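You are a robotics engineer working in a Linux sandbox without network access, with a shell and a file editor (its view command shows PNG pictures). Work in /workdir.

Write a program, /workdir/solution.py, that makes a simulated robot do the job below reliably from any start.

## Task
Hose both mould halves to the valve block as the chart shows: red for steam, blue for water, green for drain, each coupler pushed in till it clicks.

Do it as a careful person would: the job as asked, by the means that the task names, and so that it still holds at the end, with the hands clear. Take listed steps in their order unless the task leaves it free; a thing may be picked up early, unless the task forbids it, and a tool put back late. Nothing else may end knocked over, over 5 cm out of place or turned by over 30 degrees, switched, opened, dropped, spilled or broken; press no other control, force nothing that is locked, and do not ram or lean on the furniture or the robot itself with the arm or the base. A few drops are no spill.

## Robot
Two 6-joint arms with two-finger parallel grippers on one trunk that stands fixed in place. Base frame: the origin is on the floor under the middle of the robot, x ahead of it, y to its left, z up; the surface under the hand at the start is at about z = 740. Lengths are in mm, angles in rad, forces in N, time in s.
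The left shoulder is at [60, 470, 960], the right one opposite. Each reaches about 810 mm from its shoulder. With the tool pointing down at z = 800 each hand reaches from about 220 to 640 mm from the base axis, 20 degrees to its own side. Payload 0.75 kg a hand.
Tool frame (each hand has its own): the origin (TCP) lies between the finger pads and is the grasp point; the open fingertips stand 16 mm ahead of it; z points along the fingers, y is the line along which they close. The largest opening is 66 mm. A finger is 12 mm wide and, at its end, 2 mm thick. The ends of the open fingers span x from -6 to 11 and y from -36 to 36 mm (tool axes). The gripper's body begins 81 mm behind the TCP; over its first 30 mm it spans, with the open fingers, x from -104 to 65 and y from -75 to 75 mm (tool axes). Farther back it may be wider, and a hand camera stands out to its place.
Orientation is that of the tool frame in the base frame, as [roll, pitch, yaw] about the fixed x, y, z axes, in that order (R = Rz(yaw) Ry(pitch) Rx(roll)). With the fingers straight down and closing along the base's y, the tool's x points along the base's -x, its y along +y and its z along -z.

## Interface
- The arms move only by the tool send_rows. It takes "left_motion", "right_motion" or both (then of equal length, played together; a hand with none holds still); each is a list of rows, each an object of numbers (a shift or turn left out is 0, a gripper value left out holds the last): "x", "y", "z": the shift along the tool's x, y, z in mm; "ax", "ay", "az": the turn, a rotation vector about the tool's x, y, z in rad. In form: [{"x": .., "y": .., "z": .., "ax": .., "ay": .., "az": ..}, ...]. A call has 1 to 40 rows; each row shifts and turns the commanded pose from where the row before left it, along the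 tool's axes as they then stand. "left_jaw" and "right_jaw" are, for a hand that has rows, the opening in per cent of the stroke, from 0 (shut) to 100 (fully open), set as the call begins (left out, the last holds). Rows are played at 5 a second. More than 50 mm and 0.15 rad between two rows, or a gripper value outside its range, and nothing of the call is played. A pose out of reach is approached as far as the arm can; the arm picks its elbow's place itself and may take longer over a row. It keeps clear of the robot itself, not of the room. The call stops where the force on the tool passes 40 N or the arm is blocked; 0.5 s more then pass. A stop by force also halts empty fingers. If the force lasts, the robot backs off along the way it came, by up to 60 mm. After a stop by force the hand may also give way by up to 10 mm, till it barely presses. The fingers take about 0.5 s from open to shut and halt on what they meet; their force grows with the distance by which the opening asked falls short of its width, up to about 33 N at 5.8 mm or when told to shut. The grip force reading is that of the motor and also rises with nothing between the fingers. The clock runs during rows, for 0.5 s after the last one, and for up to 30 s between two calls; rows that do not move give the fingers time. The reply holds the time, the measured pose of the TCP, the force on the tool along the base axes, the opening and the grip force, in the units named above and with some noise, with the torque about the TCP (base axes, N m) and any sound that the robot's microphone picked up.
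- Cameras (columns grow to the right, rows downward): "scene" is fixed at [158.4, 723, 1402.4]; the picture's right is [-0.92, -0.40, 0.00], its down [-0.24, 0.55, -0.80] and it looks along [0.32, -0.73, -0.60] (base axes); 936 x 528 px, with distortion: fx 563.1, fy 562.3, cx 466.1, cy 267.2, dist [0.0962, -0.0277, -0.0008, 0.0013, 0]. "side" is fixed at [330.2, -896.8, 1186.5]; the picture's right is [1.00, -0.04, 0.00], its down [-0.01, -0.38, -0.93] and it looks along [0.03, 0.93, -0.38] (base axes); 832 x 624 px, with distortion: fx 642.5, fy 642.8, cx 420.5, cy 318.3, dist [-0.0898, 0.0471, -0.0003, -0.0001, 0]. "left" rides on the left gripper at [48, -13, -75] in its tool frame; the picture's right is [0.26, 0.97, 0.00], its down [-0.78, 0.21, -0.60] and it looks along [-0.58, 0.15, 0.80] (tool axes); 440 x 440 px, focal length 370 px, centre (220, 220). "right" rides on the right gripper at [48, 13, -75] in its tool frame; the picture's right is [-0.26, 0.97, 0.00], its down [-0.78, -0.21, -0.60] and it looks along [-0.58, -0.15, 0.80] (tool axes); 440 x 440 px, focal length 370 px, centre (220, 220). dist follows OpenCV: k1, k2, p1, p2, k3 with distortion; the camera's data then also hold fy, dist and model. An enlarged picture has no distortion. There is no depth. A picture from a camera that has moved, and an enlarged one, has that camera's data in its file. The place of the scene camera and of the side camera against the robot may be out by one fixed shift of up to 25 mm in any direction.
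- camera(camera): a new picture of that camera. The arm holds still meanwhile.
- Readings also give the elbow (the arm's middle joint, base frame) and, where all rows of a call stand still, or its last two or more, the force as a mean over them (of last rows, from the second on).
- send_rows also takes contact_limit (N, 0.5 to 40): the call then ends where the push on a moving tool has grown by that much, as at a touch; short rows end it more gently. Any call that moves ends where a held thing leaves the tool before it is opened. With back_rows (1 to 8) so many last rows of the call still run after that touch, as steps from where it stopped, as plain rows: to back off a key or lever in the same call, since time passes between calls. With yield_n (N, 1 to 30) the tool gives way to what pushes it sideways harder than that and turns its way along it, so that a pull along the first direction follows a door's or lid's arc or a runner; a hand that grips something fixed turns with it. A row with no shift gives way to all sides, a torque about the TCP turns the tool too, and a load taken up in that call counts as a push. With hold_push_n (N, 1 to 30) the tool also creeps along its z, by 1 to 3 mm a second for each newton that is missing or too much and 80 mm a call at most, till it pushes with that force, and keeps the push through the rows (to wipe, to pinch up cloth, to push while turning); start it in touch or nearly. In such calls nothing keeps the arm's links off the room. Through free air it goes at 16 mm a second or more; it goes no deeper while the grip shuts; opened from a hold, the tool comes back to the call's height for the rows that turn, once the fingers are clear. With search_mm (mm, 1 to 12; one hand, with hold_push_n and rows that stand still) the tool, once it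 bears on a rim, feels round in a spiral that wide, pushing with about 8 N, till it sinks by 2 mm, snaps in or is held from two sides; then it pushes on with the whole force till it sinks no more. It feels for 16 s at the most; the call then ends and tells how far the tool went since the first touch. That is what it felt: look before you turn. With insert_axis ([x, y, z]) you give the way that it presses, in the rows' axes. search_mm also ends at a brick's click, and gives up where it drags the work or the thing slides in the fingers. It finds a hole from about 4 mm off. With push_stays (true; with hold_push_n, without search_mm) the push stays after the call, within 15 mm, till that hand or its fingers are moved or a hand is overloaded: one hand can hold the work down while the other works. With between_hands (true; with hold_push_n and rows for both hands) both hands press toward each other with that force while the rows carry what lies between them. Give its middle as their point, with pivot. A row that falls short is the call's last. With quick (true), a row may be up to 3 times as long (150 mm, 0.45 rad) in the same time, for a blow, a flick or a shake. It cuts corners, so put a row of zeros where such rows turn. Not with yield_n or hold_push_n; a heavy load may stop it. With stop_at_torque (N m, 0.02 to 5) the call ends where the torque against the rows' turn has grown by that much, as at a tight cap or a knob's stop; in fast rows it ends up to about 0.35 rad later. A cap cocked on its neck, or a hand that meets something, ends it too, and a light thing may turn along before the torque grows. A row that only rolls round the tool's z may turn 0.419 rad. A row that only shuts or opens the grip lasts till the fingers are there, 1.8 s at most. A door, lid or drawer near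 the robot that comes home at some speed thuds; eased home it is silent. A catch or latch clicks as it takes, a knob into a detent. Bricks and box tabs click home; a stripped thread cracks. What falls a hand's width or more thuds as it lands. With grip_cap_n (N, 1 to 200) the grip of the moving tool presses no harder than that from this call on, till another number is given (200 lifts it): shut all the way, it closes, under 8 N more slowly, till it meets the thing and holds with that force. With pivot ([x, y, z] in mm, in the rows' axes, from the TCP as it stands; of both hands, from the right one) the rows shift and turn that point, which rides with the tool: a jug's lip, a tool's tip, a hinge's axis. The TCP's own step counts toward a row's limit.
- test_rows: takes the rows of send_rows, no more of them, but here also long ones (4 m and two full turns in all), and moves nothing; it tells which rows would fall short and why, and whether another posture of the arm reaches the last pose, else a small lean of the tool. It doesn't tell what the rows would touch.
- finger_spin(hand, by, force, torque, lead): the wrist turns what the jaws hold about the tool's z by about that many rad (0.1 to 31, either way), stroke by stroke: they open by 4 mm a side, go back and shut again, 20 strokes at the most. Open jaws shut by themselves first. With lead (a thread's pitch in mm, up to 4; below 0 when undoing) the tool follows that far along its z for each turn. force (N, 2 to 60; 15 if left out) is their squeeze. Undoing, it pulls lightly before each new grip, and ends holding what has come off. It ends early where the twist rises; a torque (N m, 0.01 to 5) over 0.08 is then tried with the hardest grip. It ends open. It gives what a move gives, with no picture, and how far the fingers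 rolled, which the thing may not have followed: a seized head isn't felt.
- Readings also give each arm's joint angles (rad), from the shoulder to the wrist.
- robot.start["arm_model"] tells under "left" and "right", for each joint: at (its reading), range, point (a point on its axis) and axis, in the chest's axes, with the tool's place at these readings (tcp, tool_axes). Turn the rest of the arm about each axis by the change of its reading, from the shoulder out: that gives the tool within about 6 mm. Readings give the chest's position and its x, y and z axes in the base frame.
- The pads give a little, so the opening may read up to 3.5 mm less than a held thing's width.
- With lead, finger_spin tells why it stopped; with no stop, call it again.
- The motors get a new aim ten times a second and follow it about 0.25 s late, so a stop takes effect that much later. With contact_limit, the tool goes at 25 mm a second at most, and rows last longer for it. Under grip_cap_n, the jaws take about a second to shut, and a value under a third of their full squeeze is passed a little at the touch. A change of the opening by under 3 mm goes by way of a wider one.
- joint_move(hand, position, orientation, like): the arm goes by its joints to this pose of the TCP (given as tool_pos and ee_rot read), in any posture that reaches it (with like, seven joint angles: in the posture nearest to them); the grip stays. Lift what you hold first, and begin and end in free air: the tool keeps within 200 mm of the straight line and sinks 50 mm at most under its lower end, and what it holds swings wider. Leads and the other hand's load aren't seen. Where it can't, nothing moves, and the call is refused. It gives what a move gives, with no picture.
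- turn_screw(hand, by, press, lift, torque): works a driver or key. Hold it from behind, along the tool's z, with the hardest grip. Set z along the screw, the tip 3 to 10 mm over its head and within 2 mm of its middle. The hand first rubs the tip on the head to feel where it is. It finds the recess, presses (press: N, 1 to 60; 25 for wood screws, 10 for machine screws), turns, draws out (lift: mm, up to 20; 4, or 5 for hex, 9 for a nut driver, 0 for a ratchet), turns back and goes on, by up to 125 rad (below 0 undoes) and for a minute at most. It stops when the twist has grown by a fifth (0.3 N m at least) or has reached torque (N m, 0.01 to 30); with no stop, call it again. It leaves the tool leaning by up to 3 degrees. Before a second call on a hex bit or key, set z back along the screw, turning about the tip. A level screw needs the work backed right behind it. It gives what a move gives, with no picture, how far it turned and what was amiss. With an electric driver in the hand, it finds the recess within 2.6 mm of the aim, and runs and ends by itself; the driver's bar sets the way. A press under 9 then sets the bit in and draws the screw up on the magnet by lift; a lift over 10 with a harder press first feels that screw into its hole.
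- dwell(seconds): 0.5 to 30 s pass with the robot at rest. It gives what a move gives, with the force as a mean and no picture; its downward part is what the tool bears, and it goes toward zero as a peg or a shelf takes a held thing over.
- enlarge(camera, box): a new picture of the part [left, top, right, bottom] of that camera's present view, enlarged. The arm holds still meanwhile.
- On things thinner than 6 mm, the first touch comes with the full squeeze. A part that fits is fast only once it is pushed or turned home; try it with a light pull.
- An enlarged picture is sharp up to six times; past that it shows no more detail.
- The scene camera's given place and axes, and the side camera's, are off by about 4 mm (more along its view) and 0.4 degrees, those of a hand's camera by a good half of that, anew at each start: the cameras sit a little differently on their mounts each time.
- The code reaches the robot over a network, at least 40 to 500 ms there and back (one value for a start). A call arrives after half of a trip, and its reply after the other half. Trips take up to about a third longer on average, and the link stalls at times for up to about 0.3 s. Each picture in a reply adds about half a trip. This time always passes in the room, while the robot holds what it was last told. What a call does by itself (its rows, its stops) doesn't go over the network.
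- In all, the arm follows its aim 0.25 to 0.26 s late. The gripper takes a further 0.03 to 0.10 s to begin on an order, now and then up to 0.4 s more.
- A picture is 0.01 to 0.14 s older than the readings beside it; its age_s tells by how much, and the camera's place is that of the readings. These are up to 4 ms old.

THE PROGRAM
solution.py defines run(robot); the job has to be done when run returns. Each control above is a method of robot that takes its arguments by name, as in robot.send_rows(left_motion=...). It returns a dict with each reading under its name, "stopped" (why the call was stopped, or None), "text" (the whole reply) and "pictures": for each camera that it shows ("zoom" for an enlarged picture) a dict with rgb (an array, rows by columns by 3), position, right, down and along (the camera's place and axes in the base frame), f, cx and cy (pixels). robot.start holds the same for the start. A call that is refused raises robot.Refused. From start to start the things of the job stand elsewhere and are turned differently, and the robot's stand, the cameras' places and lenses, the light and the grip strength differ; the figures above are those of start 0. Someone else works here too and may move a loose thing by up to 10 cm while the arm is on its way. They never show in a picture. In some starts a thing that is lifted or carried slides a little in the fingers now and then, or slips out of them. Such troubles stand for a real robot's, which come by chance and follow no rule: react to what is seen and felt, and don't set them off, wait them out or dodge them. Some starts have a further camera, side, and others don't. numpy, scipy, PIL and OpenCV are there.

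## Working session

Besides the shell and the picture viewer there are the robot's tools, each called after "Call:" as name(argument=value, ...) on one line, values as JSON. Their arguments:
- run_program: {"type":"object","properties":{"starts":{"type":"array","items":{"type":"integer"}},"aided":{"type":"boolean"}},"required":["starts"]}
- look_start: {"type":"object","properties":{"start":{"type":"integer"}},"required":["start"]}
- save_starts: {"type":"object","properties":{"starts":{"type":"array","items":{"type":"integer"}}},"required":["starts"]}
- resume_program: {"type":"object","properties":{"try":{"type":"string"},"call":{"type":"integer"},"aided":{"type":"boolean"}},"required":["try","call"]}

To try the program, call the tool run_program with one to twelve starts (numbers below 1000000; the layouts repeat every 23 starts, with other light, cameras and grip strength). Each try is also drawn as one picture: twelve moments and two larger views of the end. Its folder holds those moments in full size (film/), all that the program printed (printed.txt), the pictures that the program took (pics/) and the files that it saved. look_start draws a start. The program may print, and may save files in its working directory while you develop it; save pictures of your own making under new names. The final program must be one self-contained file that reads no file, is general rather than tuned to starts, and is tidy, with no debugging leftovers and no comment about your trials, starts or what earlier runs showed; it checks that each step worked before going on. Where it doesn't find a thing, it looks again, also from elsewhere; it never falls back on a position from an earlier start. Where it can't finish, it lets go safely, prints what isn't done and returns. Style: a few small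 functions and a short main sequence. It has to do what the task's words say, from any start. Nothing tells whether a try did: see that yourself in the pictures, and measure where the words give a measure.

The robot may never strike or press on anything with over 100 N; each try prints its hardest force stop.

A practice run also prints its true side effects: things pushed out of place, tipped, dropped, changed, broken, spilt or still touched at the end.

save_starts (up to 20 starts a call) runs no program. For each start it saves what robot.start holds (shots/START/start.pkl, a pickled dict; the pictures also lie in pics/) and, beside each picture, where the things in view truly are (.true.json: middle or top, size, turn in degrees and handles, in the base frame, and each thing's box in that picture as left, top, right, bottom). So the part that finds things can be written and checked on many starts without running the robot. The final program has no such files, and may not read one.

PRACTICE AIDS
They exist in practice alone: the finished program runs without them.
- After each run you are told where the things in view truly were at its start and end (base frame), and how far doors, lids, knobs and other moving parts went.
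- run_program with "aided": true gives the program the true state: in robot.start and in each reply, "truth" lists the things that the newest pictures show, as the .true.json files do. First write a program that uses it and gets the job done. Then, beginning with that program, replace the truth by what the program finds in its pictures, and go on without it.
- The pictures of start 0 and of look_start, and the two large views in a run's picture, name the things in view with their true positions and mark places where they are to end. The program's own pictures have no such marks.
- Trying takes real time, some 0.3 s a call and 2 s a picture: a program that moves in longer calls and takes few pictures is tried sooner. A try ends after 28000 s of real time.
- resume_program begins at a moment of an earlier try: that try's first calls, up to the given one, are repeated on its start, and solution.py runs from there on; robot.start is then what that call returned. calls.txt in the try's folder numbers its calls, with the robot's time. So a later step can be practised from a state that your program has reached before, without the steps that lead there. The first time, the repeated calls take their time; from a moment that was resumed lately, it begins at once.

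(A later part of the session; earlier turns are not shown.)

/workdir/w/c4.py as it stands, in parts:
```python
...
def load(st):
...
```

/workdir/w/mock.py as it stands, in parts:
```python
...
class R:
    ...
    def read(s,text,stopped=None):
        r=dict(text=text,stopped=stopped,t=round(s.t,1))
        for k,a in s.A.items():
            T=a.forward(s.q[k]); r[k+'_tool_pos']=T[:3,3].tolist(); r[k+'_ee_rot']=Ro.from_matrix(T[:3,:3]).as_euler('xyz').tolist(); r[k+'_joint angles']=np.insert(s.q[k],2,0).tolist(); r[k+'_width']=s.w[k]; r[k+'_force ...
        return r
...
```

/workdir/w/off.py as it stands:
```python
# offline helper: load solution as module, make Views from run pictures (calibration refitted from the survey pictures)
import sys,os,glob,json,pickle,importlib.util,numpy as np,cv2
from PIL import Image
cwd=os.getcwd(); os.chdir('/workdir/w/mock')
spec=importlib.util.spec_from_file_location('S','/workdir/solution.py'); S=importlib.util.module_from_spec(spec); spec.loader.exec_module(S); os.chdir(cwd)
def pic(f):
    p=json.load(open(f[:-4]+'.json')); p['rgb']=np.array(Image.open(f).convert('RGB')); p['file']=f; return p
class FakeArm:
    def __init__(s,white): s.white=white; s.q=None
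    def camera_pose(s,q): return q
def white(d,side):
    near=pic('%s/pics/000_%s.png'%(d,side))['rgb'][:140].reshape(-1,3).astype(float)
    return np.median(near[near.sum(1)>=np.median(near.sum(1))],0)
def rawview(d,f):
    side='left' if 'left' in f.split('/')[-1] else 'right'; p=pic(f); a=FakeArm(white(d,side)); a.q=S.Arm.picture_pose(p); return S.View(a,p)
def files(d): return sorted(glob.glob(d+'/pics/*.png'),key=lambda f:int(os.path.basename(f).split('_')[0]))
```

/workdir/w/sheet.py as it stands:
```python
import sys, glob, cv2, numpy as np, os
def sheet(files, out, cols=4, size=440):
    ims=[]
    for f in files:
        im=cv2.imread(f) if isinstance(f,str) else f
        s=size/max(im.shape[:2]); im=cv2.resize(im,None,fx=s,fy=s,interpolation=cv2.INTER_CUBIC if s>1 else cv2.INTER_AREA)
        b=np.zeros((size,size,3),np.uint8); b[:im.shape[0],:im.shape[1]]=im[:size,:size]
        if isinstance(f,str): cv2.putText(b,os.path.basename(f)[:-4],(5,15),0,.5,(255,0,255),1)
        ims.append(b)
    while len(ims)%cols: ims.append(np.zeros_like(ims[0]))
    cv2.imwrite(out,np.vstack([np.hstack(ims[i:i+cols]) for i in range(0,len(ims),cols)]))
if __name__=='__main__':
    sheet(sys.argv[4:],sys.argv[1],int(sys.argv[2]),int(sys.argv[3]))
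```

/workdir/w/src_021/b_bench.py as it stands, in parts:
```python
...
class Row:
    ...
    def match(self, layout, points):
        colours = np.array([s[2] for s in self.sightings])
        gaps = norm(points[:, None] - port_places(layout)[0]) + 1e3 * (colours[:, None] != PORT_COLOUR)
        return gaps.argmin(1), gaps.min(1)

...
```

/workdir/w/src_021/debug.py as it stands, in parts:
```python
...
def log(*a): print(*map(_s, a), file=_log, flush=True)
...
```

```bash
cd /workdir/w; python3 cross.py ../runs/020_* 2>&1 | sort -k6 -g | tail -70
```

```text
115 k19 L210 right askew nan 0 
115 k83 L203 left askew nan 0 
117 k18 L224 right askew nan 0 
117 k79 L196 left askew nan 0 
118 k64 L196 left askew nan 0 gap 84 stagger 14 diverge -0.03 dir 0.39
121 k17 L217 right askew nan 0 
122 k64 L196 left askew nan 0 
124 k17 L210 right askew nan 0 
125 k15 L196 right askew nan 0 
127 k60 L196 left askew nan 0 gap 77 stagger 6 diverge 0.00 dir 0.54
127 k76 L203 left askew nan 0 
133 k31 L189 right askew nan 0 
133 k51 L196 right askew nan 0 
133 k94 L189 left askew -1.76 2 gap 57 stagger -3 diverge -0.12 dir 0.14
125 k103 L196 left askew -1.61 2 gap 146 stagger 9 diverge 0.43 dir 0.34
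124 k79 L189 left askew -1.58 1 gap 52 stagger 4 diverge -0.13 dir 0.46
121 k69 L196 left askew -1.41 3 gap 161 stagger 5 diverge 0.58 dir 0.29
130 k18 L196 right askew -1.38 3 gap 71 stagger 8 diverge -0.09 dir -0.37
124 k63 L196 left askew -1.26 2 gap 50 stagger -3 diverge -0.21 dir -0.63
118 k80 L189 left askew -1.23 2 gap 112 stagger 1 diverge 0.20 dir -0.26
117 k99 L203 left askew -1.15 2 gap 95 stagger 1 diverge 0.12 dir -0.23
123 k83 L196 left askew -1.15 2 gap 55 stagger 3 diverge -0.15 dir -0.37
129 k103 L196 left askew -1.12 3 gap 57 stagger 5 diverge -0.18 dir -0.33
133 k78 L196 left askew -1.05 3 gap 73 stagger -2 diverge -0.03 dir -0.37
130 k63 L196 left askew -1.01 2 gap 32 stagger -5 diverge -0.35 dir -0.35
123 k67 L196 left askew -0.96 3 gap 40 stagger -3 diverge -0.28 dir -0.44
122 k112 L196 left askew -0.87 1 gap 62 stagger -5 diverge -0.10 dir -0.38
115 k63 L224 left askew -0.63 3 
125 k77 L238 left askew -0.33 3 
117 k35 L49 right askew -0.31 1 
133 k20 L77 right askew 0.02 1 
122 k94 L217 left askew 0.58 2 gap 55 stagger 6 diverge -0.13 dir 0.91
129 k56 L217 right askew 0.64 1 gap 83 stagger 15 diverge 0.04 dir 0.92
129 k8 L217 right askew 0.64 2 
129 k81 L105 right askew 0.68 2 gap 65 stagger 33 diverge 0.87 dir -0.55
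117 k46 L217 right askew 0.77 2 
129 k120 L203 left askew 0.92 2 gap 64 stagger 5 diverge -0.09 dir 0.77
125 k54 L77 right askew 0.93 2 gap 86 stagger 15 diverge 1.02 dir -0.54
125 k32 L210 right askew 1.01 2 gap 89 stagger 9 diverge 0.06 dir 0.85
124 k36 L203 right askew 1.25 2 gap 51 stagger 12 diverge -0.24 dir 0.47
121 k85 L196 left askew 1.32 2 gap 54 stagger 1 diverge -0.16 dir 0.74
130 k35 L196 right askew 1.41 2 gap 59 stagger 3 diverge -0.15 dir -0.13
129 k38 L196 right askew 1.44 2 gap 56 stagger 3 diverge -0.13 dir -0.10
130 k80 L203 left askew 1.48 2 gap 66 stagger 5 diverge -0.08 dir 0.56
118 k16 L196 right askew 1.55 1 gap 74 stagger 6 diverge -0.10 dir 0.10
122 k21 L196 right askew 1.83 2 gap 83 stagger -8 diverge 0.06 dir -0.84
123 k40 L196 right askew 1.84 1 gap 103 stagger -2 diverge 0.13 dir -0.15
123 k21 L189 right askew 1.87 2 gap 124 stagger 1 diverge 0.28 dir -0.15
115 k35 L203 right askew 2.00 2 gap 75 stagger 2 diverge -0.02 dir -0.55
127 k20 L217 right askew 2.05 2 gap 47 stagger -0 diverge -0.20 dir -0.93
121 k41 L210 right askew 2.19 2 gap 76 stagger -8 diverge 0.02 dir -0.80
118 k34 L231 right askew 2.46 2 
```

```bash
cd /workdir; d=runs/021_start145; python3 w/sheet.py w/s1.jpg 8 230 $(ls $d/k*.jpg | sed -n '44,107p'); awk '/PIC 52 /,/PIC 55 /' $d/log.txt | cut -c1-200 | grep -v '^   off'; awk '/PIC 81 /,/PIC 84 /' $d/log.txt | cut -c1-200 | grep -v '^   off';  awk '/PIC 95 /,/PIC 98 /' $d/log.txt | cut -c1-200 | grep -v '^   off'
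```

```text
PIC 52 over
PLAN left 2 <G [361.  387.5 749.5] [0.3, 0.95, 0.0] q0.65> 0.35 [0, 0.15, -0.15, 0.30, -0.30] True 0.12
STATE 2 True [0.13] [-153.12  253.14  749.5 ] True 0
l t 328.60 at [356.7 367.4 824.3] lag [ 8  8 -2  8 -8  1] F [-4.5  3.5  2.7] w 65.50
close <G [361.  387.5 749.5] [0.3, 0.95, 0.0] q0.65> <G [360.  388.2 752.3] [0.35, 0.93, -0.12] q0.69>
PIC 53 close
way in 0.00 4.00 [0. 0. 0.] 0.02 0.00 0.00
l t 330.10 at [357.5 378.6 810.3] lag [  0 -11  15   4 -11  -3] F [ 6.8 -3.9 -3.2] w 2.20
l t 331.00 at [358.5 383.2 789.5] lag [ 1 10 13 -3 -5 16] F [ 0.5 -0.9  2.9] w 2.20
l t 331.80 at [358.5 385.9 780.5] lag [ 0 13  8 -1 -2 17] F [ 0.  -1.9  2.8] w 2.20
l t 333.10 at [357.4 387.8 779.1] lag [ 1  8  8  5 -6  7] F [-1.6  0.3  2.9] w 25.90
close <G [360.  388.2 752.3] [0.35, 0.93, -0.12] q0.69> <G [360.2 388.7 752. ] [0.35, 0.93, -0.11] q0.67>
PIC 54 close
l t 334.20 at [360.1 388.  770.8] lag [-1 10  0 -2 -9 12] F [-4.5  0.8  3.2] w 25.90
l t 335.50 at [363.4 388.3 764. ] lag [ -6  28  13  -1 -12  11] F [-3.2 -1.9 22.1] w 25.20
l t 336.50 at [365.6 387.6 763.7] lag [ -9  38  17  -6 -19  12] F [-6.1 -1.5 28.2] w 20.50
l t 337.60 at [363.9 388.5 764.3] lag [-14  53  12 -10 -36  16] F [-3.4  0.2  8.5] w 31.00 stopped in row 2 (left hand): the force on the tool passed its limit at 41 N (the readings are from after the
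RESYNC
TROUBLE a move was stopped
l t 339.50 at [358.3 382.  886.9] lag [  7 -10 -19   0  17   5] F [ 0.  -0.6 -4.3] w 30.20
FAILED [2] a move was stopped
l t 342.60 at [288.9 381.4 948.8] lag [-2 -3 -4 -1 12  1] F [ 5.5 -4.  -0.1] w 65.90
PIC 55 over
PIC 81 over
PLAN left 4 <B [416.5 513.9 749.5] [0.94, 0.34, 0.0] q0.59> 0.35 [0, 0.15, -0.15, 0.30, -0.30] True -1.52
STATE 1 True [0.00, 0.00] [-95.61 378.6  749.5 ] True 1
l t 500.70 at [396.6 504.7 820.7] lag [  8   2  -9 -25  20  23] F [2.2 1.  4.1] w 65.90
close <B [416.5 513.9 749.5] [0.94, 0.34, 0.0] q0.59> <B [415.8 513.9 749.4] [0.94, 0.35, 0.05] q0.65>
PIC 82 close
way in -0.15 4.00 [-6.08 -6.55 -0.37] 0.00 0.00 0.00
l t 502.40 at [390.7 501.5 806.1] lag [  -5   -3   -4 -199    7  201] F [ 1.  -0.2  1.3] w 1.10
l t 503.70 at [402.2 506.1 790.4] lag [  -2   -3  -12 -279   -7  275] F [-5.5 -2.   2.4] w 1.10
l t 504.70 at [403.  508.8 780.5] lag [  7  -1  -7 -44 -12  40] F [-5.9  0.5  4.2] w 1.10
l t 505.60 at [406.3 512.7 778.9] lag [  -6    0  -14 -274   -3  266] F [-4.9 -1.3  3.4] w 1.10
l t 506.90 at [406.3 512.7 778.7] lag [  -3   -2  -13 -255   -7  250] F [-5.  -1.6  3.1] w 26.30
close <B [415.8 513.9 749.4] [0.94, 0.35, 0.05] q0.65> <B [416.8 513.9 750. ] [0.94, 0.35, 0.04] q0.70>
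PIC 83 close
l t 508.00 at [414.1 516.  771.9] lag [  -5   -1  -14 -307   -9  301] F [-4.1 -0.6  3.6] w 26.30
l t 509.60 at [420.2 516.4 759.4] lag [   4   -4   -9 -184  -14  183] F [-3.   1.   1.9] w 26.30
l t 510.90 at [420.4 516.7 759.5] lag [   3   -5   -9 -209  -11  204] F [-4.4  0.1  2.7] w 17.30
held <B [7.8 0.2 7.1] [-0.93, -0.01, 0.36] q0.70>
l t 511.90 at [418.6 519.3 759.3] lag [   14  -143    69 -1060    14  1070] F [5.4 1.1 0.2] w 17.30 left hand out of reach, approached as far as the arm can: row 2 (row 2: the arm can't take that pose
RESYNC
TROUBLE a move was stopped
PUT DOWN [412.18 510.18 749.5 ]
l t 514.20 at [411.  509.2 769.8] lag [ -2  13  -7  95   0 -94] F [1.  1.2 3.1] w 17.30
l t 516.20 at [392.9 511.8 887.1] lag [ -4  -2 -23  19   1 -17] F [-0.4  0.4 -4.3] w 30.20
FAILED [1, 4] a move was stopped
l t 517.70 at [342.8 482.9 949.2] lag [ -8   5 -23  13  -2 -12] F [-0.7  0.7 -4. ] w 65.90
PIC 84 over
PIC 95 over
PLAN left 1 <B [376.2 398.1 749.5] [0.44, 0.9, 0.0] q0.57> 0.35 [0, 0.15, -0.15, 0.30, -0.30] True 0.07
STATE 2 True [0.16] [-137.74  263.46  749.5 ] True 0
l t 585.30 at [366.8 381.3 820.8] lag [ -9   8 -10  14  -3 -12] F [ 0.6 -0.4  3.2] w 65.50
close <B [376.2 398.1 749.5] [0.44, 0.9, 0.0] q0.57> <B [375.6 398.8 750.4] [0.47, 0.88, -0.06] q0.59>
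PIC 96 close
way in 0.00 4.00 [0. 0. 0.] 0.02 0.00 0.00
l t 586.60 at [369.3 387.3 808.2] lag [-18  11 -10  30  -7 -38] F [ 1.1 -1.2  2.8] w 1.10
l t 587.50 at [372.4 393.1 788.5] lag [-16  12 -11  19  -5 -25] F [ 0.7 -1.9  3.3] w 1.10
l t 588.30 at [373.8 394.9 777.8] lag [-15   9 -11  22  -2 -24] F [ 0.2 -0.9  3.9] w 1.10
l t 589.60 at [372.5 396.1 776.3] lag [-14   4 -12  23  -4 -28] F [-2.   0.3  2.6] w 25.90
close <B [375.6 398.8 750.4] [0.47, 0.88, -0.06] q0.59> <B [375.1 399.3 750.4] [0.45, 0.89, -0.06] q0.58>
PIC 97 close
l t 590.70 at [375.4 397.1 770.3] lag [-14   8 -23  17  -3 -18] F [-4.8  1.3  3.5] w 25.90
l t 592.10 at [378.2 397.6 763.7] lag [-25  25  -4  22 -15 -29] F [-6.6 -2.8 22.8] w 25.20
l t 593.20 at [380.2 397.  763.3] lag [-28  36  -6  23 -13 -32] F [-6.9 -3.7 29.8] w 20.20
l t 594.30 at [379.3 398.3 764.4] lag [-34  52  -9  19 -33 -30] F [-3.7  0.2  6.6] w 31.00 stopped in row 2 (left hand): the force on the tool passed its limit at 40 N (the readings are from after the
RESYNC
TROUBLE a move was stopped
l t 596.20 at [372.7 388.8 885.6] lag [  6 -15 -12   1  11   0] F [ 0.3 -0.6 -4.3] w 30.20
FAILED [1] a move was stopped
l t 599.00 at [302.7 389.8 947.6] lag [-4 -8 -2  1  6  0] F [ 5.9 -3.6 -0.9] w 65.90
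PIC 98 over
```

View /workdir/w/s1.jpg

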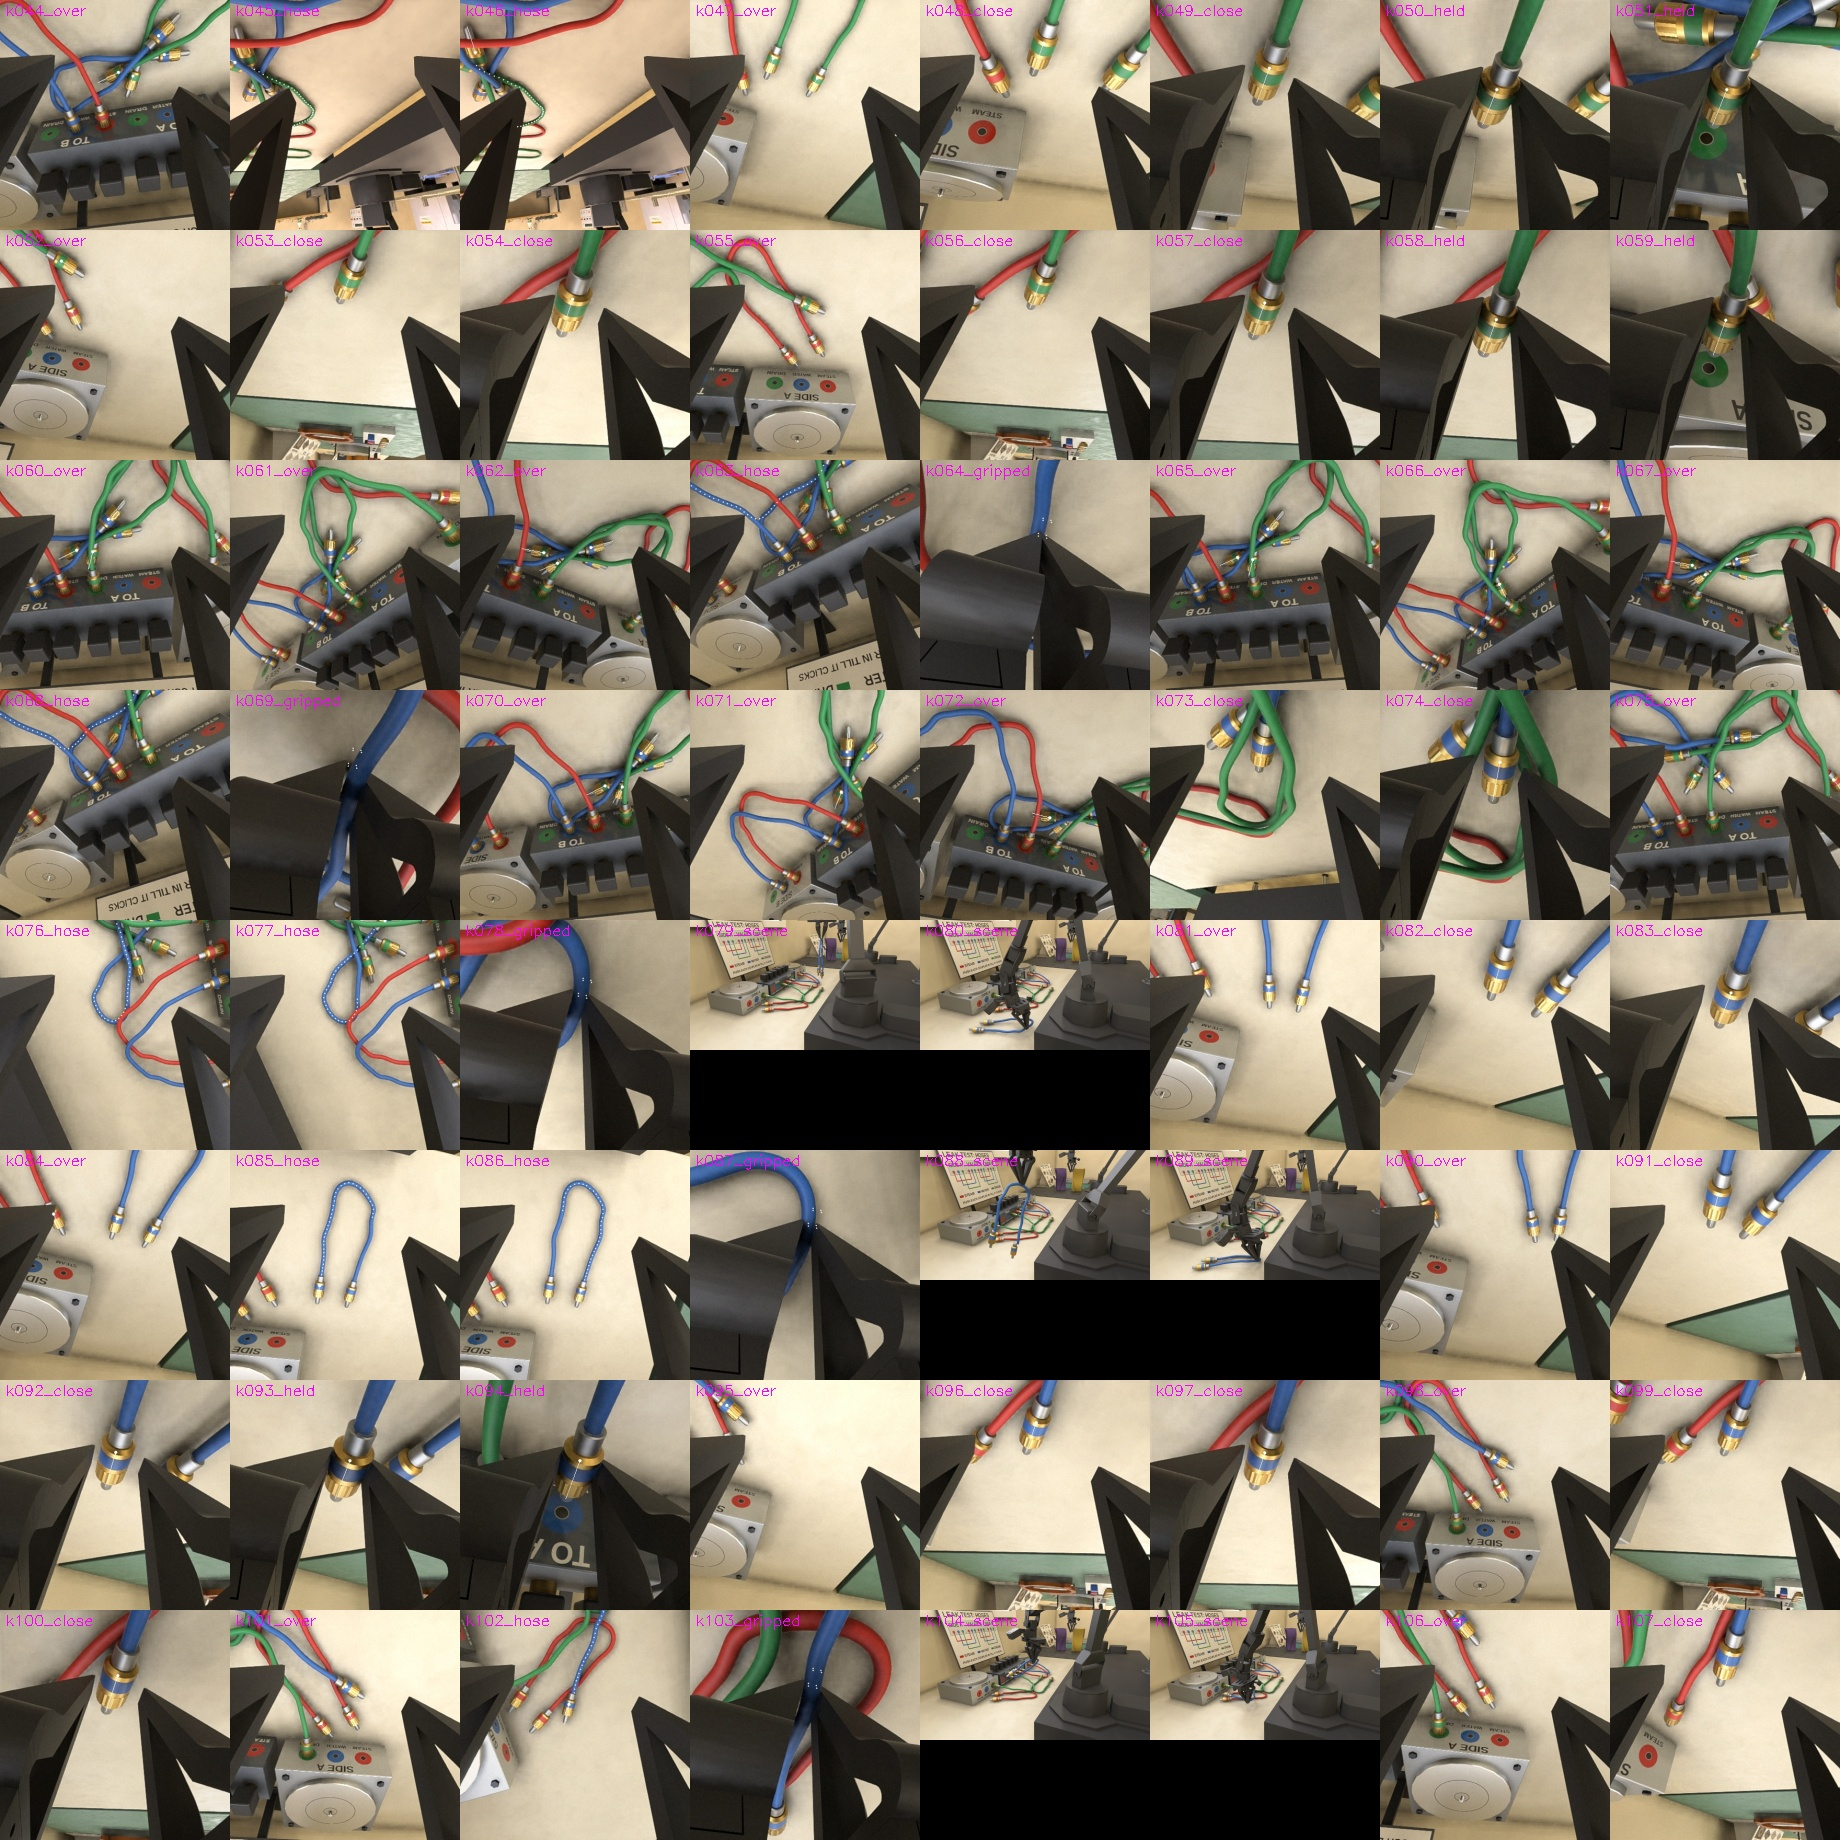

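```bash
cd /workdir; d=runs/021_start145; python3 w/sheet.py w/s1.jpg 3 560 $d/k053* $d/k054* $d/k057* $d/k058* $d/k097* $d/k100*;  awk '/PIC 55 /,/PIC 59 /' $d/log.txt | cut -c1-200 | grep -v '^   off' | head -24; grep -c . $d/log.txt; head -2 $d/log.txt
```

```text
PIC 55 over
PLAN left 2 <G [365.3 388.1 749.5] [0.33, 0.94, 0.0] q0.59> 0.35 [0, 0.15, -0.15, 0.30, -0.30] True 0.55
STATE 1 True [0.13] [-148.8   253.69  749.5 ] True 0
l t 346.10 at [360.2 365.  820.9] lag [  6   7 -17   5  12   1] F [-5.5  3.2  3.3] w 65.90
close <G [365.3 388.1 749.5] [0.33, 0.94, 0.0] q0.59> <G [364.2 388.1 751.8] [0.37, 0.92, -0.1] q0.64>
PIC 56 close
way in 0.00 4.00 [0. 0. 0.] 0.03 0.00 0.00
l t 347.50 at [360.3 379.3 808.6] lag [ -1 -13   2   7   3  -8] F [ 5.6 -2.9 -4.1] w 2.20
l t 348.30 at [362.4 382.1 789.6] lag [-1  7  2 -1  6  8] F [ 1.4 -1.3  3.7] w 2.20
l t 349.20 at [363.3 385.2 778.7] lag [ 0  5  0  1 13  5] F [ 1.3 -1.7  3.1] w 2.20
l t 350.40 at [362.5 385.5 778.1] lag [ 0  3  1 -1 10  6] F [-1.7 -0.9  1.7] w 25.90
close <G [364.2 388.1 751.8] [0.37, 0.92, -0.1] q0.64> <G [364.4 388.  752.3] [0.37, 0.92, -0.11] q0.64>
PIC 57 close
l t 351.60 at [364.6 386.8 771. ] lag [ -2   1 -10   5   7  -5] F [-4.9  0.5  3.5] w 25.90
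l t 353.00 at [367.1 387.2 764.3] lag [-10  19   6   3   2   2] F [-4.1 -2.1 19.6] w 25.20
l t 354.10 at [369.  386.2 763.8] lag [-12  30   6  -5   0   9] F [-4.2 -3.  24.2] w 20.50
l t 355.10 at [368.  387.4 763.1] lag [-14  41   2  -8 -10  10] F [-12.8  -0.5  37.3] w 27.70
l t 356.40 at [372.3 385.9 763.5] lag [-13  40   6   4   3   8] F [-7.5 -2.2 31.4] w 16.60
held <G [ 3.8  8.4 10.2] [-0.94, 0.03, 0.34] q0.64>
l t 358.20 at [364.3 370.2 794.1] lag [  6 -14 -14  10  15 -13] F [ 1.6 -0.7 -6.4] w 16.60
find held <G [-0.6 -0.2 13.5] [-0.96, 0.01, 0.29] q0.47> was <G [ 3.8  0.  10.2] [-0.94, 0.0, 0.35] q0.64> covered 0.00 0.82
PIC 58 held
   grip -2.21 12.85
l t 361.70 at [432.8 344.7 792.5] lag [ -5   4   1   7  10 -10] F [ 2. -1.  2.] w 16.60
2302
first seen 12
survey [0, 1, 2, 3, 4, 5, 6, 7, 8, 9, 10, 11] [518.06 136.8    0.02   0.    -0.19   0.     0.11  -0.05   0.  ] [ 0.5   0.28 -0.22 -3.59  1.45  0.85 -0.58  0.68 -2.14] [ 0.84  0.05 -0.19  0.05 -1.99 -2.25 -3.91 -0.17 -2.02]
```

View /workdir/w/s1.jpg

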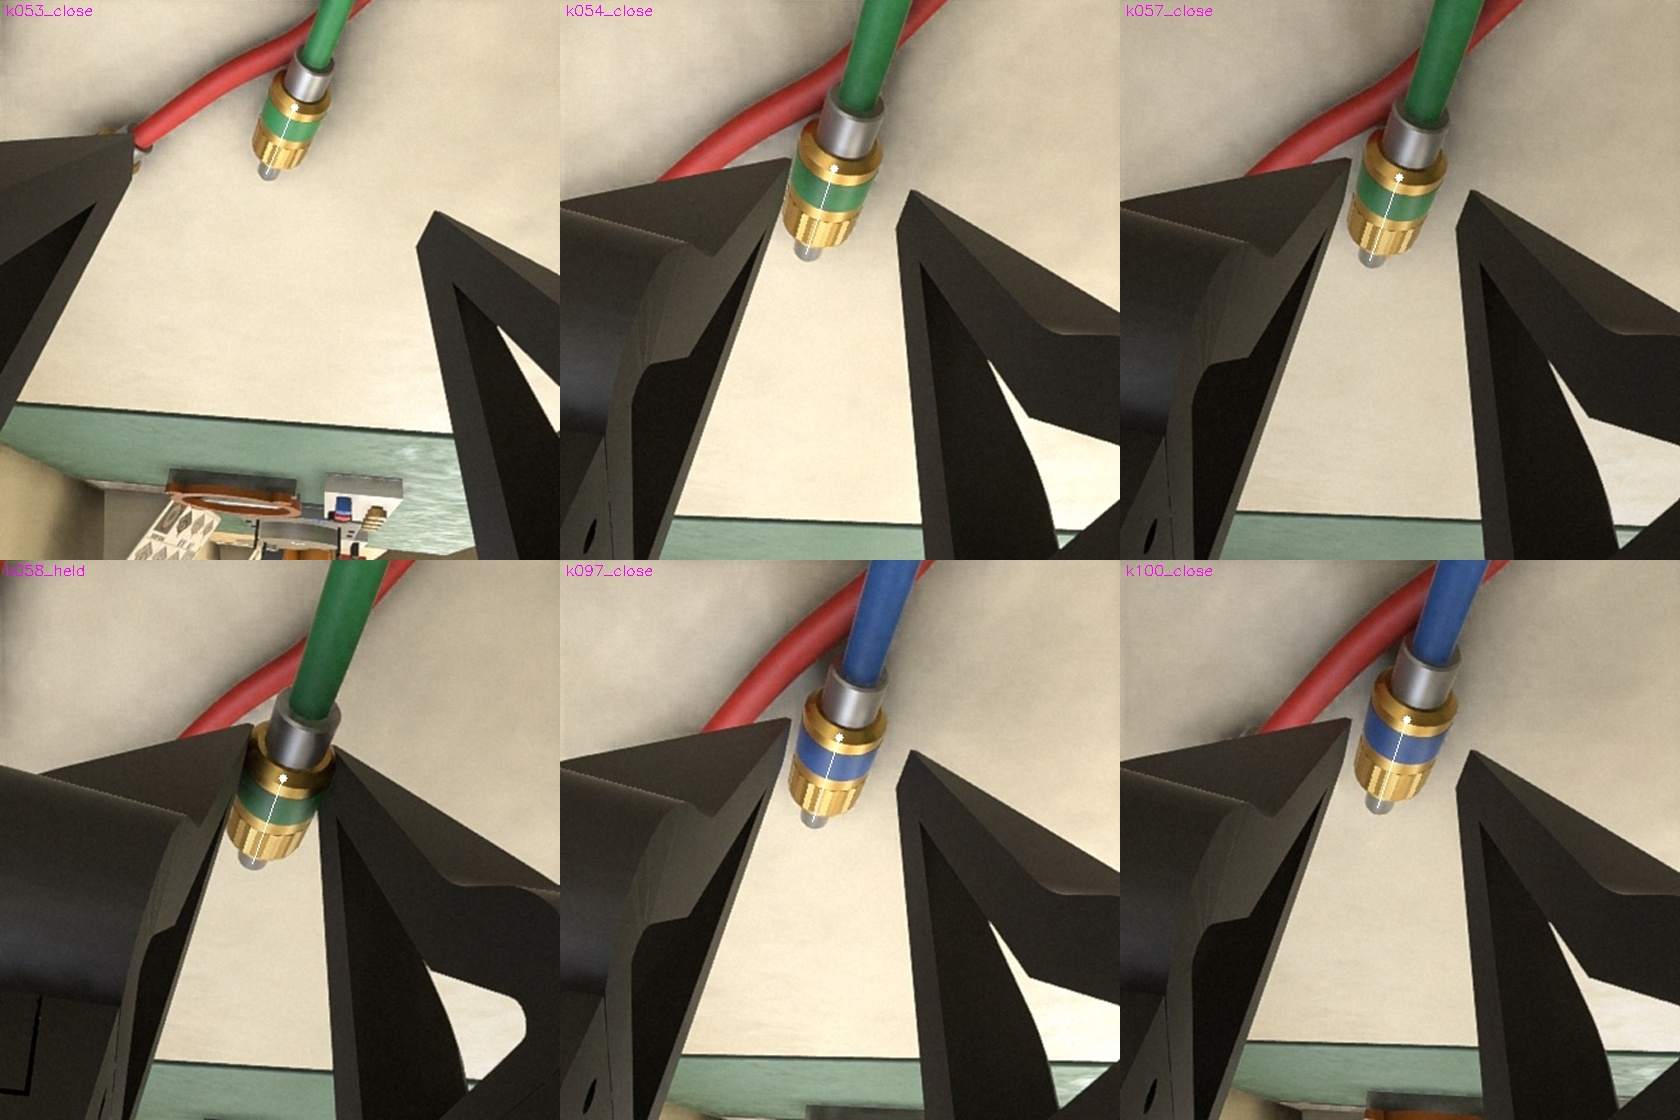

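```bash
cd /workdir; cat > w/st1.py <<'EOF'
import sys,re,glob,json,numpy as np
rows=[]
for d in sorted(glob.glob('runs/019_*')+glob.glob('runs/02*')):
    L=open(d+'/log.txt').read().split('\n')
    for i,l in enumerate(L):
        if l.startswith('way in'):
            j=i
            while j<len(L) and not L[j].startswith('PIC') and not L[j].startswith('TROUBLE'): j+=1
            if j>=len(L) or not L[j].startswith('PIC'): continue
            k=j+1; seq=[]
            while not re.match('held|TROUBLE',L[k]):
                m=re.match(r'[lr] t \S+ at \[(.*?)\] lag \[.*?\] F \[(.*?)\] w (\S+)(.*)',L[k])
                if m: seq.append((float(m[1].split()[2]),float(m[2].split()[2]),float(m[3]),'stopped' in m[4]))
                k+=1
            end=L[k][:40] if L[k].startswith('TROUBLE') else ''
            while not end:
                k+=1
                if L[k].startswith('   grip'): end='grip '+L[k].split()[2]
                if L[k].startswith('TROUBLE'): end=L[k][:40]
            if len(seq)>3 or 'TROU' in end or (len(seq)>1 and seq[1][1]>14): print(d[5:8],d.split('start')[1],L[j].split()[1],' '.join('%.0f/%.0f%s'%(z-740,f,'!' if s else '') for z,f,w,s in seq[1:]),end[:30])
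            rows.append(1)
print(len(rows))
q=np.array([json.loads(l)['goal'] for d in glob.glob('runs/02*') for l in open(d+'/moves.jsonl')])
print(len(q),np.histogram(q[:,4],[-2,-.5,-.2,-.1,0,.1,.15,.2,.3,.5,3]),np.histogram(abs(q[:,3]),[0,.5,1,1.5,2,2.5,4]))
import pickle; print(pickle.load(open('shots/0/start.pkl','rb'))['arm_model']['left']['range'])
EOF
python3 w/st1.py
```

```text
019 0 48 20/4 18/12 18/2 18/3 grip 8.45
019 0 101 21/11 18/9 TROUBLE the fingers closed on 
019 0 110 24/9 23/11 22/10 grip 10.31
019 1 117 25/3 20/3 21/-5 21/-0 grip 7.83
019 12 48 20/7 20/16 20/20 20/-1! TROUBLE the fingers closed on 
019 12 91 24/17 24/24 24/31 24/27 grip 12.41
019 12 126 28/12 26/16 27/18 TROUBLE something is in the wa
019 12 135 27/9 26/12 27/16 TROUBLE something is in the wa
019 12 144 27/11 27/14 27/20 TROUBLE something is in the wa
019 12 153 26/9 26/14 26/17 26/18 grip 10.38
019 2 157 24/8 24/12 24/13 grip 10.94
019 3 150 20/10 18/12 19/2 19/1 grip 8.43
019 4 106 20/4 19/9 21/8 19/7 grip 7.05
019 4 123 26/8 24/9 24/13 20/10 grip 7.82
019 5 105 33/20 33/25 33/29 TROUBLE something is in the wa
019 5 124 24/15 24/19 17/16 17/-5 18/-5 TROUBLE the fingers closed on 
019 5 141 22/8 22/20 22/17 grip 11.14
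019 6 73 25/13 24/18 21/17 20/14 TROUBLE the fingers closed on 
019 6 93 22/8 20/8 20/7 grip 9.53
019 6 155 25/6 21/8 18/8 TROUBLE the fingers closed on 
019 6 179 25/9 22/9 21/10 grip 12.73
019 6 191 26/15 25/17 24/18 22/14 TROUBLE the fingers closed on 
019 6 200 28/21 27/26 29/8! TROUBLE the move was stopped: 
019 6 223 24/4 20/4 20/6 TROUBLE something is in the wa
019 7 85 19/11 19/17 19/10 grip 10.14
019 7 121 25/11 22/11 22/14 19/12 grip 9.50
019 7 140 23/4 20/4 22/-3 22/0 grip 10.21
019 8 124 29/9 17/5 17/-0 17/0 grip 3.05
019 8 143 27/8 26/12 25/16 TROUBLE something is in the wa
019 8 160 26/11 26/16 26/20 TROUBLE something is in the wa
019 8 171 26/8 25/12 24/14 19/11 grip 8.77
020 118 3 19/15 19/11 grip 9.10
020 118 40 20/18 20/15 grip 8.81
020 118 46 20/16 20/18 grip 9.88
020 118 57 21/8 18/12 18/6 18/6 grip 8.80
020 121 30 25/10 22/13 22/15 grip 15.17
020 122 9 24/4 20/3 20/2 TROUBLE the fingers closed on 
020 122 14 22/6 19/7 19/-2 19/0 TROUBLE the fingers closed on 
020 122 100 20/4 17/11 22/-5 22/0 grip 12.53
020 122 116 19/15 19/10 grip 8.44
020 125 49 35/29 35/32 36/4! TROUBLE the move was stopped: 
020 127 31 20/12 19/19 19/22 20/25 grip 11.25
020 127 87 19/2 18/6 TROUBLE the fingers closed on 
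020 127 99 22/7 20/10 21/-1 20/-0 grip 11.80
020 129 3 26/16 26/23 26/26 TROUBLE something is in the wa
020 129 26 26/13 22/14 21/13 21/-0 20/-1 grip 10.32
020 129 48 19/6 19/10 19/10 grip 11.64
020 129 68 21/7 19/9 TROUBLE the coupler cannot be 
020 133 13 25/10 25/13 25/16 TROUBLE something is in the wa
020 133 16 26/10 26/13 25/17 TROUBLE something is in the wa
021 142 7 23/5 23/11 23/8 22/1 24/2 grip 15.25
021 142 16 25/9 21/10 19/8 grip 6.84
021 142 56 19/17 20/12 grip 9.68
021 142 72 19/14 20/7 grip 9.73
021 143 10 24/8 17/6 17/-5 17/0 grip 5.62
021 145 8 36/20 36/24 36/25 TROUBLE something is in the wa
021 145 41 19/3 18/9 18/11 18/13 grip 10.02
021 145 54 24/22 24/28 24/8! TROUBLE a move was stopped
021 145 57 24/20 24/24 23/37 24/31 grip 12.85
021 145 74 19/4 19/5 17/3 TROUBLE the fingers closed on 
021 145 83 19/2 20/3 TROUBLE a move was stopped
021 145 97 24/23 23/30 24/7! TROUBLE a move was stopped
021 145 100 24/20 24/28 24/7! TROUBLE a move was stopped
021 145 108 24/27 25/8! TROUBLE a move was stopped
021 145 116 27/26 26/34 28/7! TROUBLE a move was stopped
021 145 124 24/26 24/32 18/2! TROUBLE a move was stopped
021 145 137 25/16 25/22 24/30 24/25 grip 11.54
021 145 233  TROUBLE the coupler was pushed
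021 149 31 19/4 18/8 18/6 grip 9.17
021 149 85 19/15 19/10 grip 9.60
021 149 90 19/11 19/20 19/16 grip 12.38
021 154 48 21/5 19/8 19/9 grip 11.62
021 154 96 19/16 19/7 grip 8.84
021 158 52  TROUBLE a move was stopped
021 158 61  TROUBLE a move was stopped
021 158 115 28/17 26/20 25/25 TROUBLE something is in the wa
021 159 96 47/4! TROUBLE a move was stopped
021 159 128 42/5! TROUBLE a move was stopped
021 160 56  TROUBLE a move was stopped
021 160 65 22/8 21/12 21/12 grip 12.78
021 160 130 34/18 34/21 34/25 TROUBLE something is in the wa
494
8288 (array([   0,    0,    0,    0,   26,   59,  100,  265, 1072, 6766]), array([-2.  , -0.5 , -0.2 , -0.1 ,  0.  ,  0.1 ,  0.15,  0.2 ,  0.3 ,
        0.5 ,  3.  ])) (array([7477,  764,   44,    2,    1,    0]), array([0. , 0.5, 1. , 1.5, 2. , 2.5, 4. ]))
[[-3.05433, 3.05433], [-1.81514, 1.22173], [0.0, 0.0], [0.03491, 3.10669], [-3.05433, 3.05433], [-1.8326, 2.19911], [-3.05433, 3.05433]]
```

```bash
cd /workdir; d=runs/021_start145; python3 w/sheet.py w/s1.jpg 8 230 $(ls $d/k*.jpg | sed -n '142,189p'); awk '/PIC 154 /,/PIC 164 /' $d/log.txt | cut -c1-170 | grep -v '^   off' | grep -v '^   tip' | head -70
```

```text
PIC 154 over
PLAN left 0 <R [441.  380.6 749.5] [0.74, 0.67, 0.0] q0.53> 0.35 [0, 0.15, -0.15, 0.30, -0.30] True 0.02
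STATE 2 True [0.22] [-73.18 245.   749.5 ] True 0
l t 881.30 at [426.  361.3 823. ] lag [ 9  8  1 -5 10  5] F [1.9 0.3 3.1] w 65.50
close <R [441.  380.6 749.5] [0.74, 0.67, 0.0] q0.53> <R [440.5 381.6 748.6] [0.76, 0.65, 0.0] q0.78>
PIC 155 close
way in 0.00 4.00 [  1.69 -14.32  -0.01] 0.03 0.12 0.00
l t 882.70 at [429.7 355.  806.7] lag [  8   6 -10 -14   5   1] F [-4.9  3.3  3.2] w 2.20
l t 883.50 at [434.  358.8 788.6] lag [ -2   8  -9 -18   3  22] F [-4.9  2.6  3.1] w 2.20
l t 884.40 at [436.4 362.9 777.6] lag [ -3   8 -13 -14   7  14] F [-6.1  1.5  2.7] w 2.20
l t 885.20 at [434.8 376.  776.7] lag [ -6 -17   7 -14   4   1] F [ 6.5 -4.6 -5.2] w 1.80
l t 886.50 at [435.9 375.1 778. ] lag [ -7 -13   6 -13   9   3] F [ 5.7 -4.6 -5.8] w 25.60
close <R [440.5 381.6 748.6] [0.76, 0.65, 0.0] q0.78> <R [440.2 380.7 749.3] [0.76, 0.65, -0.01] q0.75>
PIC 156 close
l t 887.60 at [436.9 375.  771. ] lag [-16   6  -9 -19   1  17] F [-7.6 -0.1  4.2] w 25.90
l t 888.90 at [439.8 377.9 758.9] lag [-25  11 -12 -21   1  13] F [-9.6 -0.8  7.9] w 25.90
l t 890.10 at [440.6 378.3 758.5] lag [-21  10 -12 -24   7  13] F [-9.3 -1.9  8.7] w 16.60
held <R [1.8 2.2 9.1] [-0.94, -0.0, 0.34] q0.75>
l t 891.80 at [423.5 372.1 783.1] lag [  6 -16  -2 -15  10   7] F [ 5.3 -2.3 -6.5] w 16.60
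find held <R [-3.8 -0.1 14.8] [-0.96, -0.0, 0.29] q0.41> was <R [1.8 0.  9.1] [-0.94, -0.0, 0.34] q0.75> covered 0.00 0.88
PIC 157 held
   grip -5.62 13.11
l t 894.90 at [427.7 417.2 795.1] lag [-68   5   5 -80   3  45] F [ -1.2 -13.1   2.7] w 16.60
TROUBLE the hose is caught
PUT DOWN [426.   455.38 749.5 ]
l t 896.40 at [421.2 413.2 789.9] lag [-157   45   21 -115  -31   53] F [-0.8 -5.9 -5.7] w 16.60 stopped in row 4 (left hand): the arm was blocked; the commanded pose is 
RESYNC
l t 898.20 at [412.  418.  893.4] lag [18 -3 -6 -1  2 18] F [-0.1 -0.6 -4.6] w 30.20
FAILED [0] a move was stopped
l t 899.70 at [354.4 440.3 948.5] lag [13  4 -9  4  2 13] F [-0.8 -0.9 -4.8] w 65.90
PIC 158 over
PLAN left 0 <R [440.  396.7 749.5] [0.7, 0.71, 0.0] q0.51> 0.35 [0, 0.15, -0.15, 0.30, -0.30] True 0.53
STATE 1 True [0.25] [-73.98 261.1  749.5 ] True 0
l t 902.60 at [426.  386.7 823.1] lag [27 21  0 15  1 16] F [-0.4  0.7  3.3] w 65.90
close <R [440.  396.7 749.5] [0.7, 0.71, 0.0] q0.51> <R [439.6 395.9 749.4] [0.71, 0.7, -0.0] q0.47>
PIC 159 close
way in 0.00 -2.00 [  8.35 -19.86   0.01] 0.09 0.27 0.01
l t 904.50 at [431.5 356.9 805.5] lag [24 16 -9 19 -1  6] F [-5.5  3.5  3. ] w 2.20
l t 905.40 at [438.2 366.  788.9] lag [16 19  3 21  2  2] F [ 1.3 -0.4  3.1] w 2.20
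l t 906.30 at [438.  366.4 778. ] lag [ 14  19 -10  28  -2   1] F [-5.4  2.1  3. ] w 2.20
l t 907.10 at [434.2 382.8 778.4] lag [ 9 -4 12 14  8  3] F [ 8.1 -5.7 -5. ] w 1.40
l t 908.40 at [433.3 383.2 778.9] lag [ 8 -1  8 19  8  5] F [ 3.7 -4.6 -5.5] w 25.60
close <R [439.6 395.9 749.4] [0.71, 0.7, -0.0] q0.47> <R [439.7 396.3 749.3] [0.72, 0.69, -0.01] q0.69>
PIC 160 close
l t 909.50 at [434.4 385.6 772.9] lag [-1 22 -1 14  7  8] F [-4.8 -2.   2.7] w 25.90
l t 911.00 at [435.8 390.5 758.4] lag [-10  23  -2  27   3  -4] F [-4.2 -4.1  5.8] w 25.90
l t 912.20 at [434.5 391.9 757.9] lag [-7 22  1  9 -6  4] F [-7.4 -3.4  6.5] w 16.60
held <R [-3.5 -0.5 10.4] [-0.94, -0.01, 0.34] q0.69>
l t 913.90 at [415.4 387.7 781.4] lag [22 -4  5 14  1  5] F [ 5.1 -2.3 -5.7] w 16.60
find held <R [-6.9 -0.2 14.7] [-0.95, 0.0, 0.32] q0.38> was <R [-3.5 -0.  10.4] [-0.94, -0.0, 0.34] q0.69> covered 0.10 0.76
PIC 161 held
   grip -8.61 11.93
l t 917.20 at [426.4 420.8 794.7] lag [-45  19  17 -39  -8  34] F [  1.1 -11.2   1.4] w 16.60
l t 918.00 at [433.6 427.9 790.7] lag [-94  17  -2 -31  -3   6] F [-12.  -20.    2.8] w 16.60
l t 919.10 at [438.6 429.4 788.6] lag [-87  18 -13 -54 -10  32] F [-18.9 -19.1   4.6] w 16.20
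find held <R [-4.1 -0.6 12. ] [-0.91, 0.04, 0.4] q0.38> was <R [-6.9 -0.2 14.7] [-0.95, 0.0, 0.32] q0.38> covered 0.12 0.73
PIC 162 held
   grip -5.35 9.88
port [-0.38  0.54 -0.63] 0.54
l t 920.20 at [451.7 432.5 788.2] lag [-87  20   0 -48 -25  27] F [-12.5 -15.6  10.2] w 16.20
l t 921.00 at [461.2 433.3 788.2] lag [-81  18 -16 -53 -19  44] F [-19.4 -15.    7.7] w 16.20
l t 921.90 at [463.7 434.5 787.4] lag [-79  15 -17 -65 -12  54] F [-20.  -14.9   5.1] w 16.20
l t 922.70 at [465.8 435.  788.1] lag [-81  12 -13 -35 -20  23] F [-20.1 -17.5   4.2] w 16.20
l t 923.70 at [466.9 433.3 788.8] lag [-79  12 -14 -53 -22  53] F [-15.7 -14.8   5.7] w 16.20
l t 924.90 at [469.6 433.8 787.9] lag [-79  16 -24 -86 -13  80] F [-23.3 -13.6   6.7] w 16.20
PUSH 15.00 -0.00
l t 926.10 at [466.1 431.5 786.1] lag [-95  12 -48 -68 -53  49] F [-7.6 -1.6  5.9] w 16.20 stopped in row 1 (left hand): the force on the tool passed its limit at 40 N (t
RESYNC
l t 926.90 at [465.7 431.1 785.9] lag [-1  0 -1  3  1  1] F [-8.   0.7  6.1] w 16.20
NO CLICK
```

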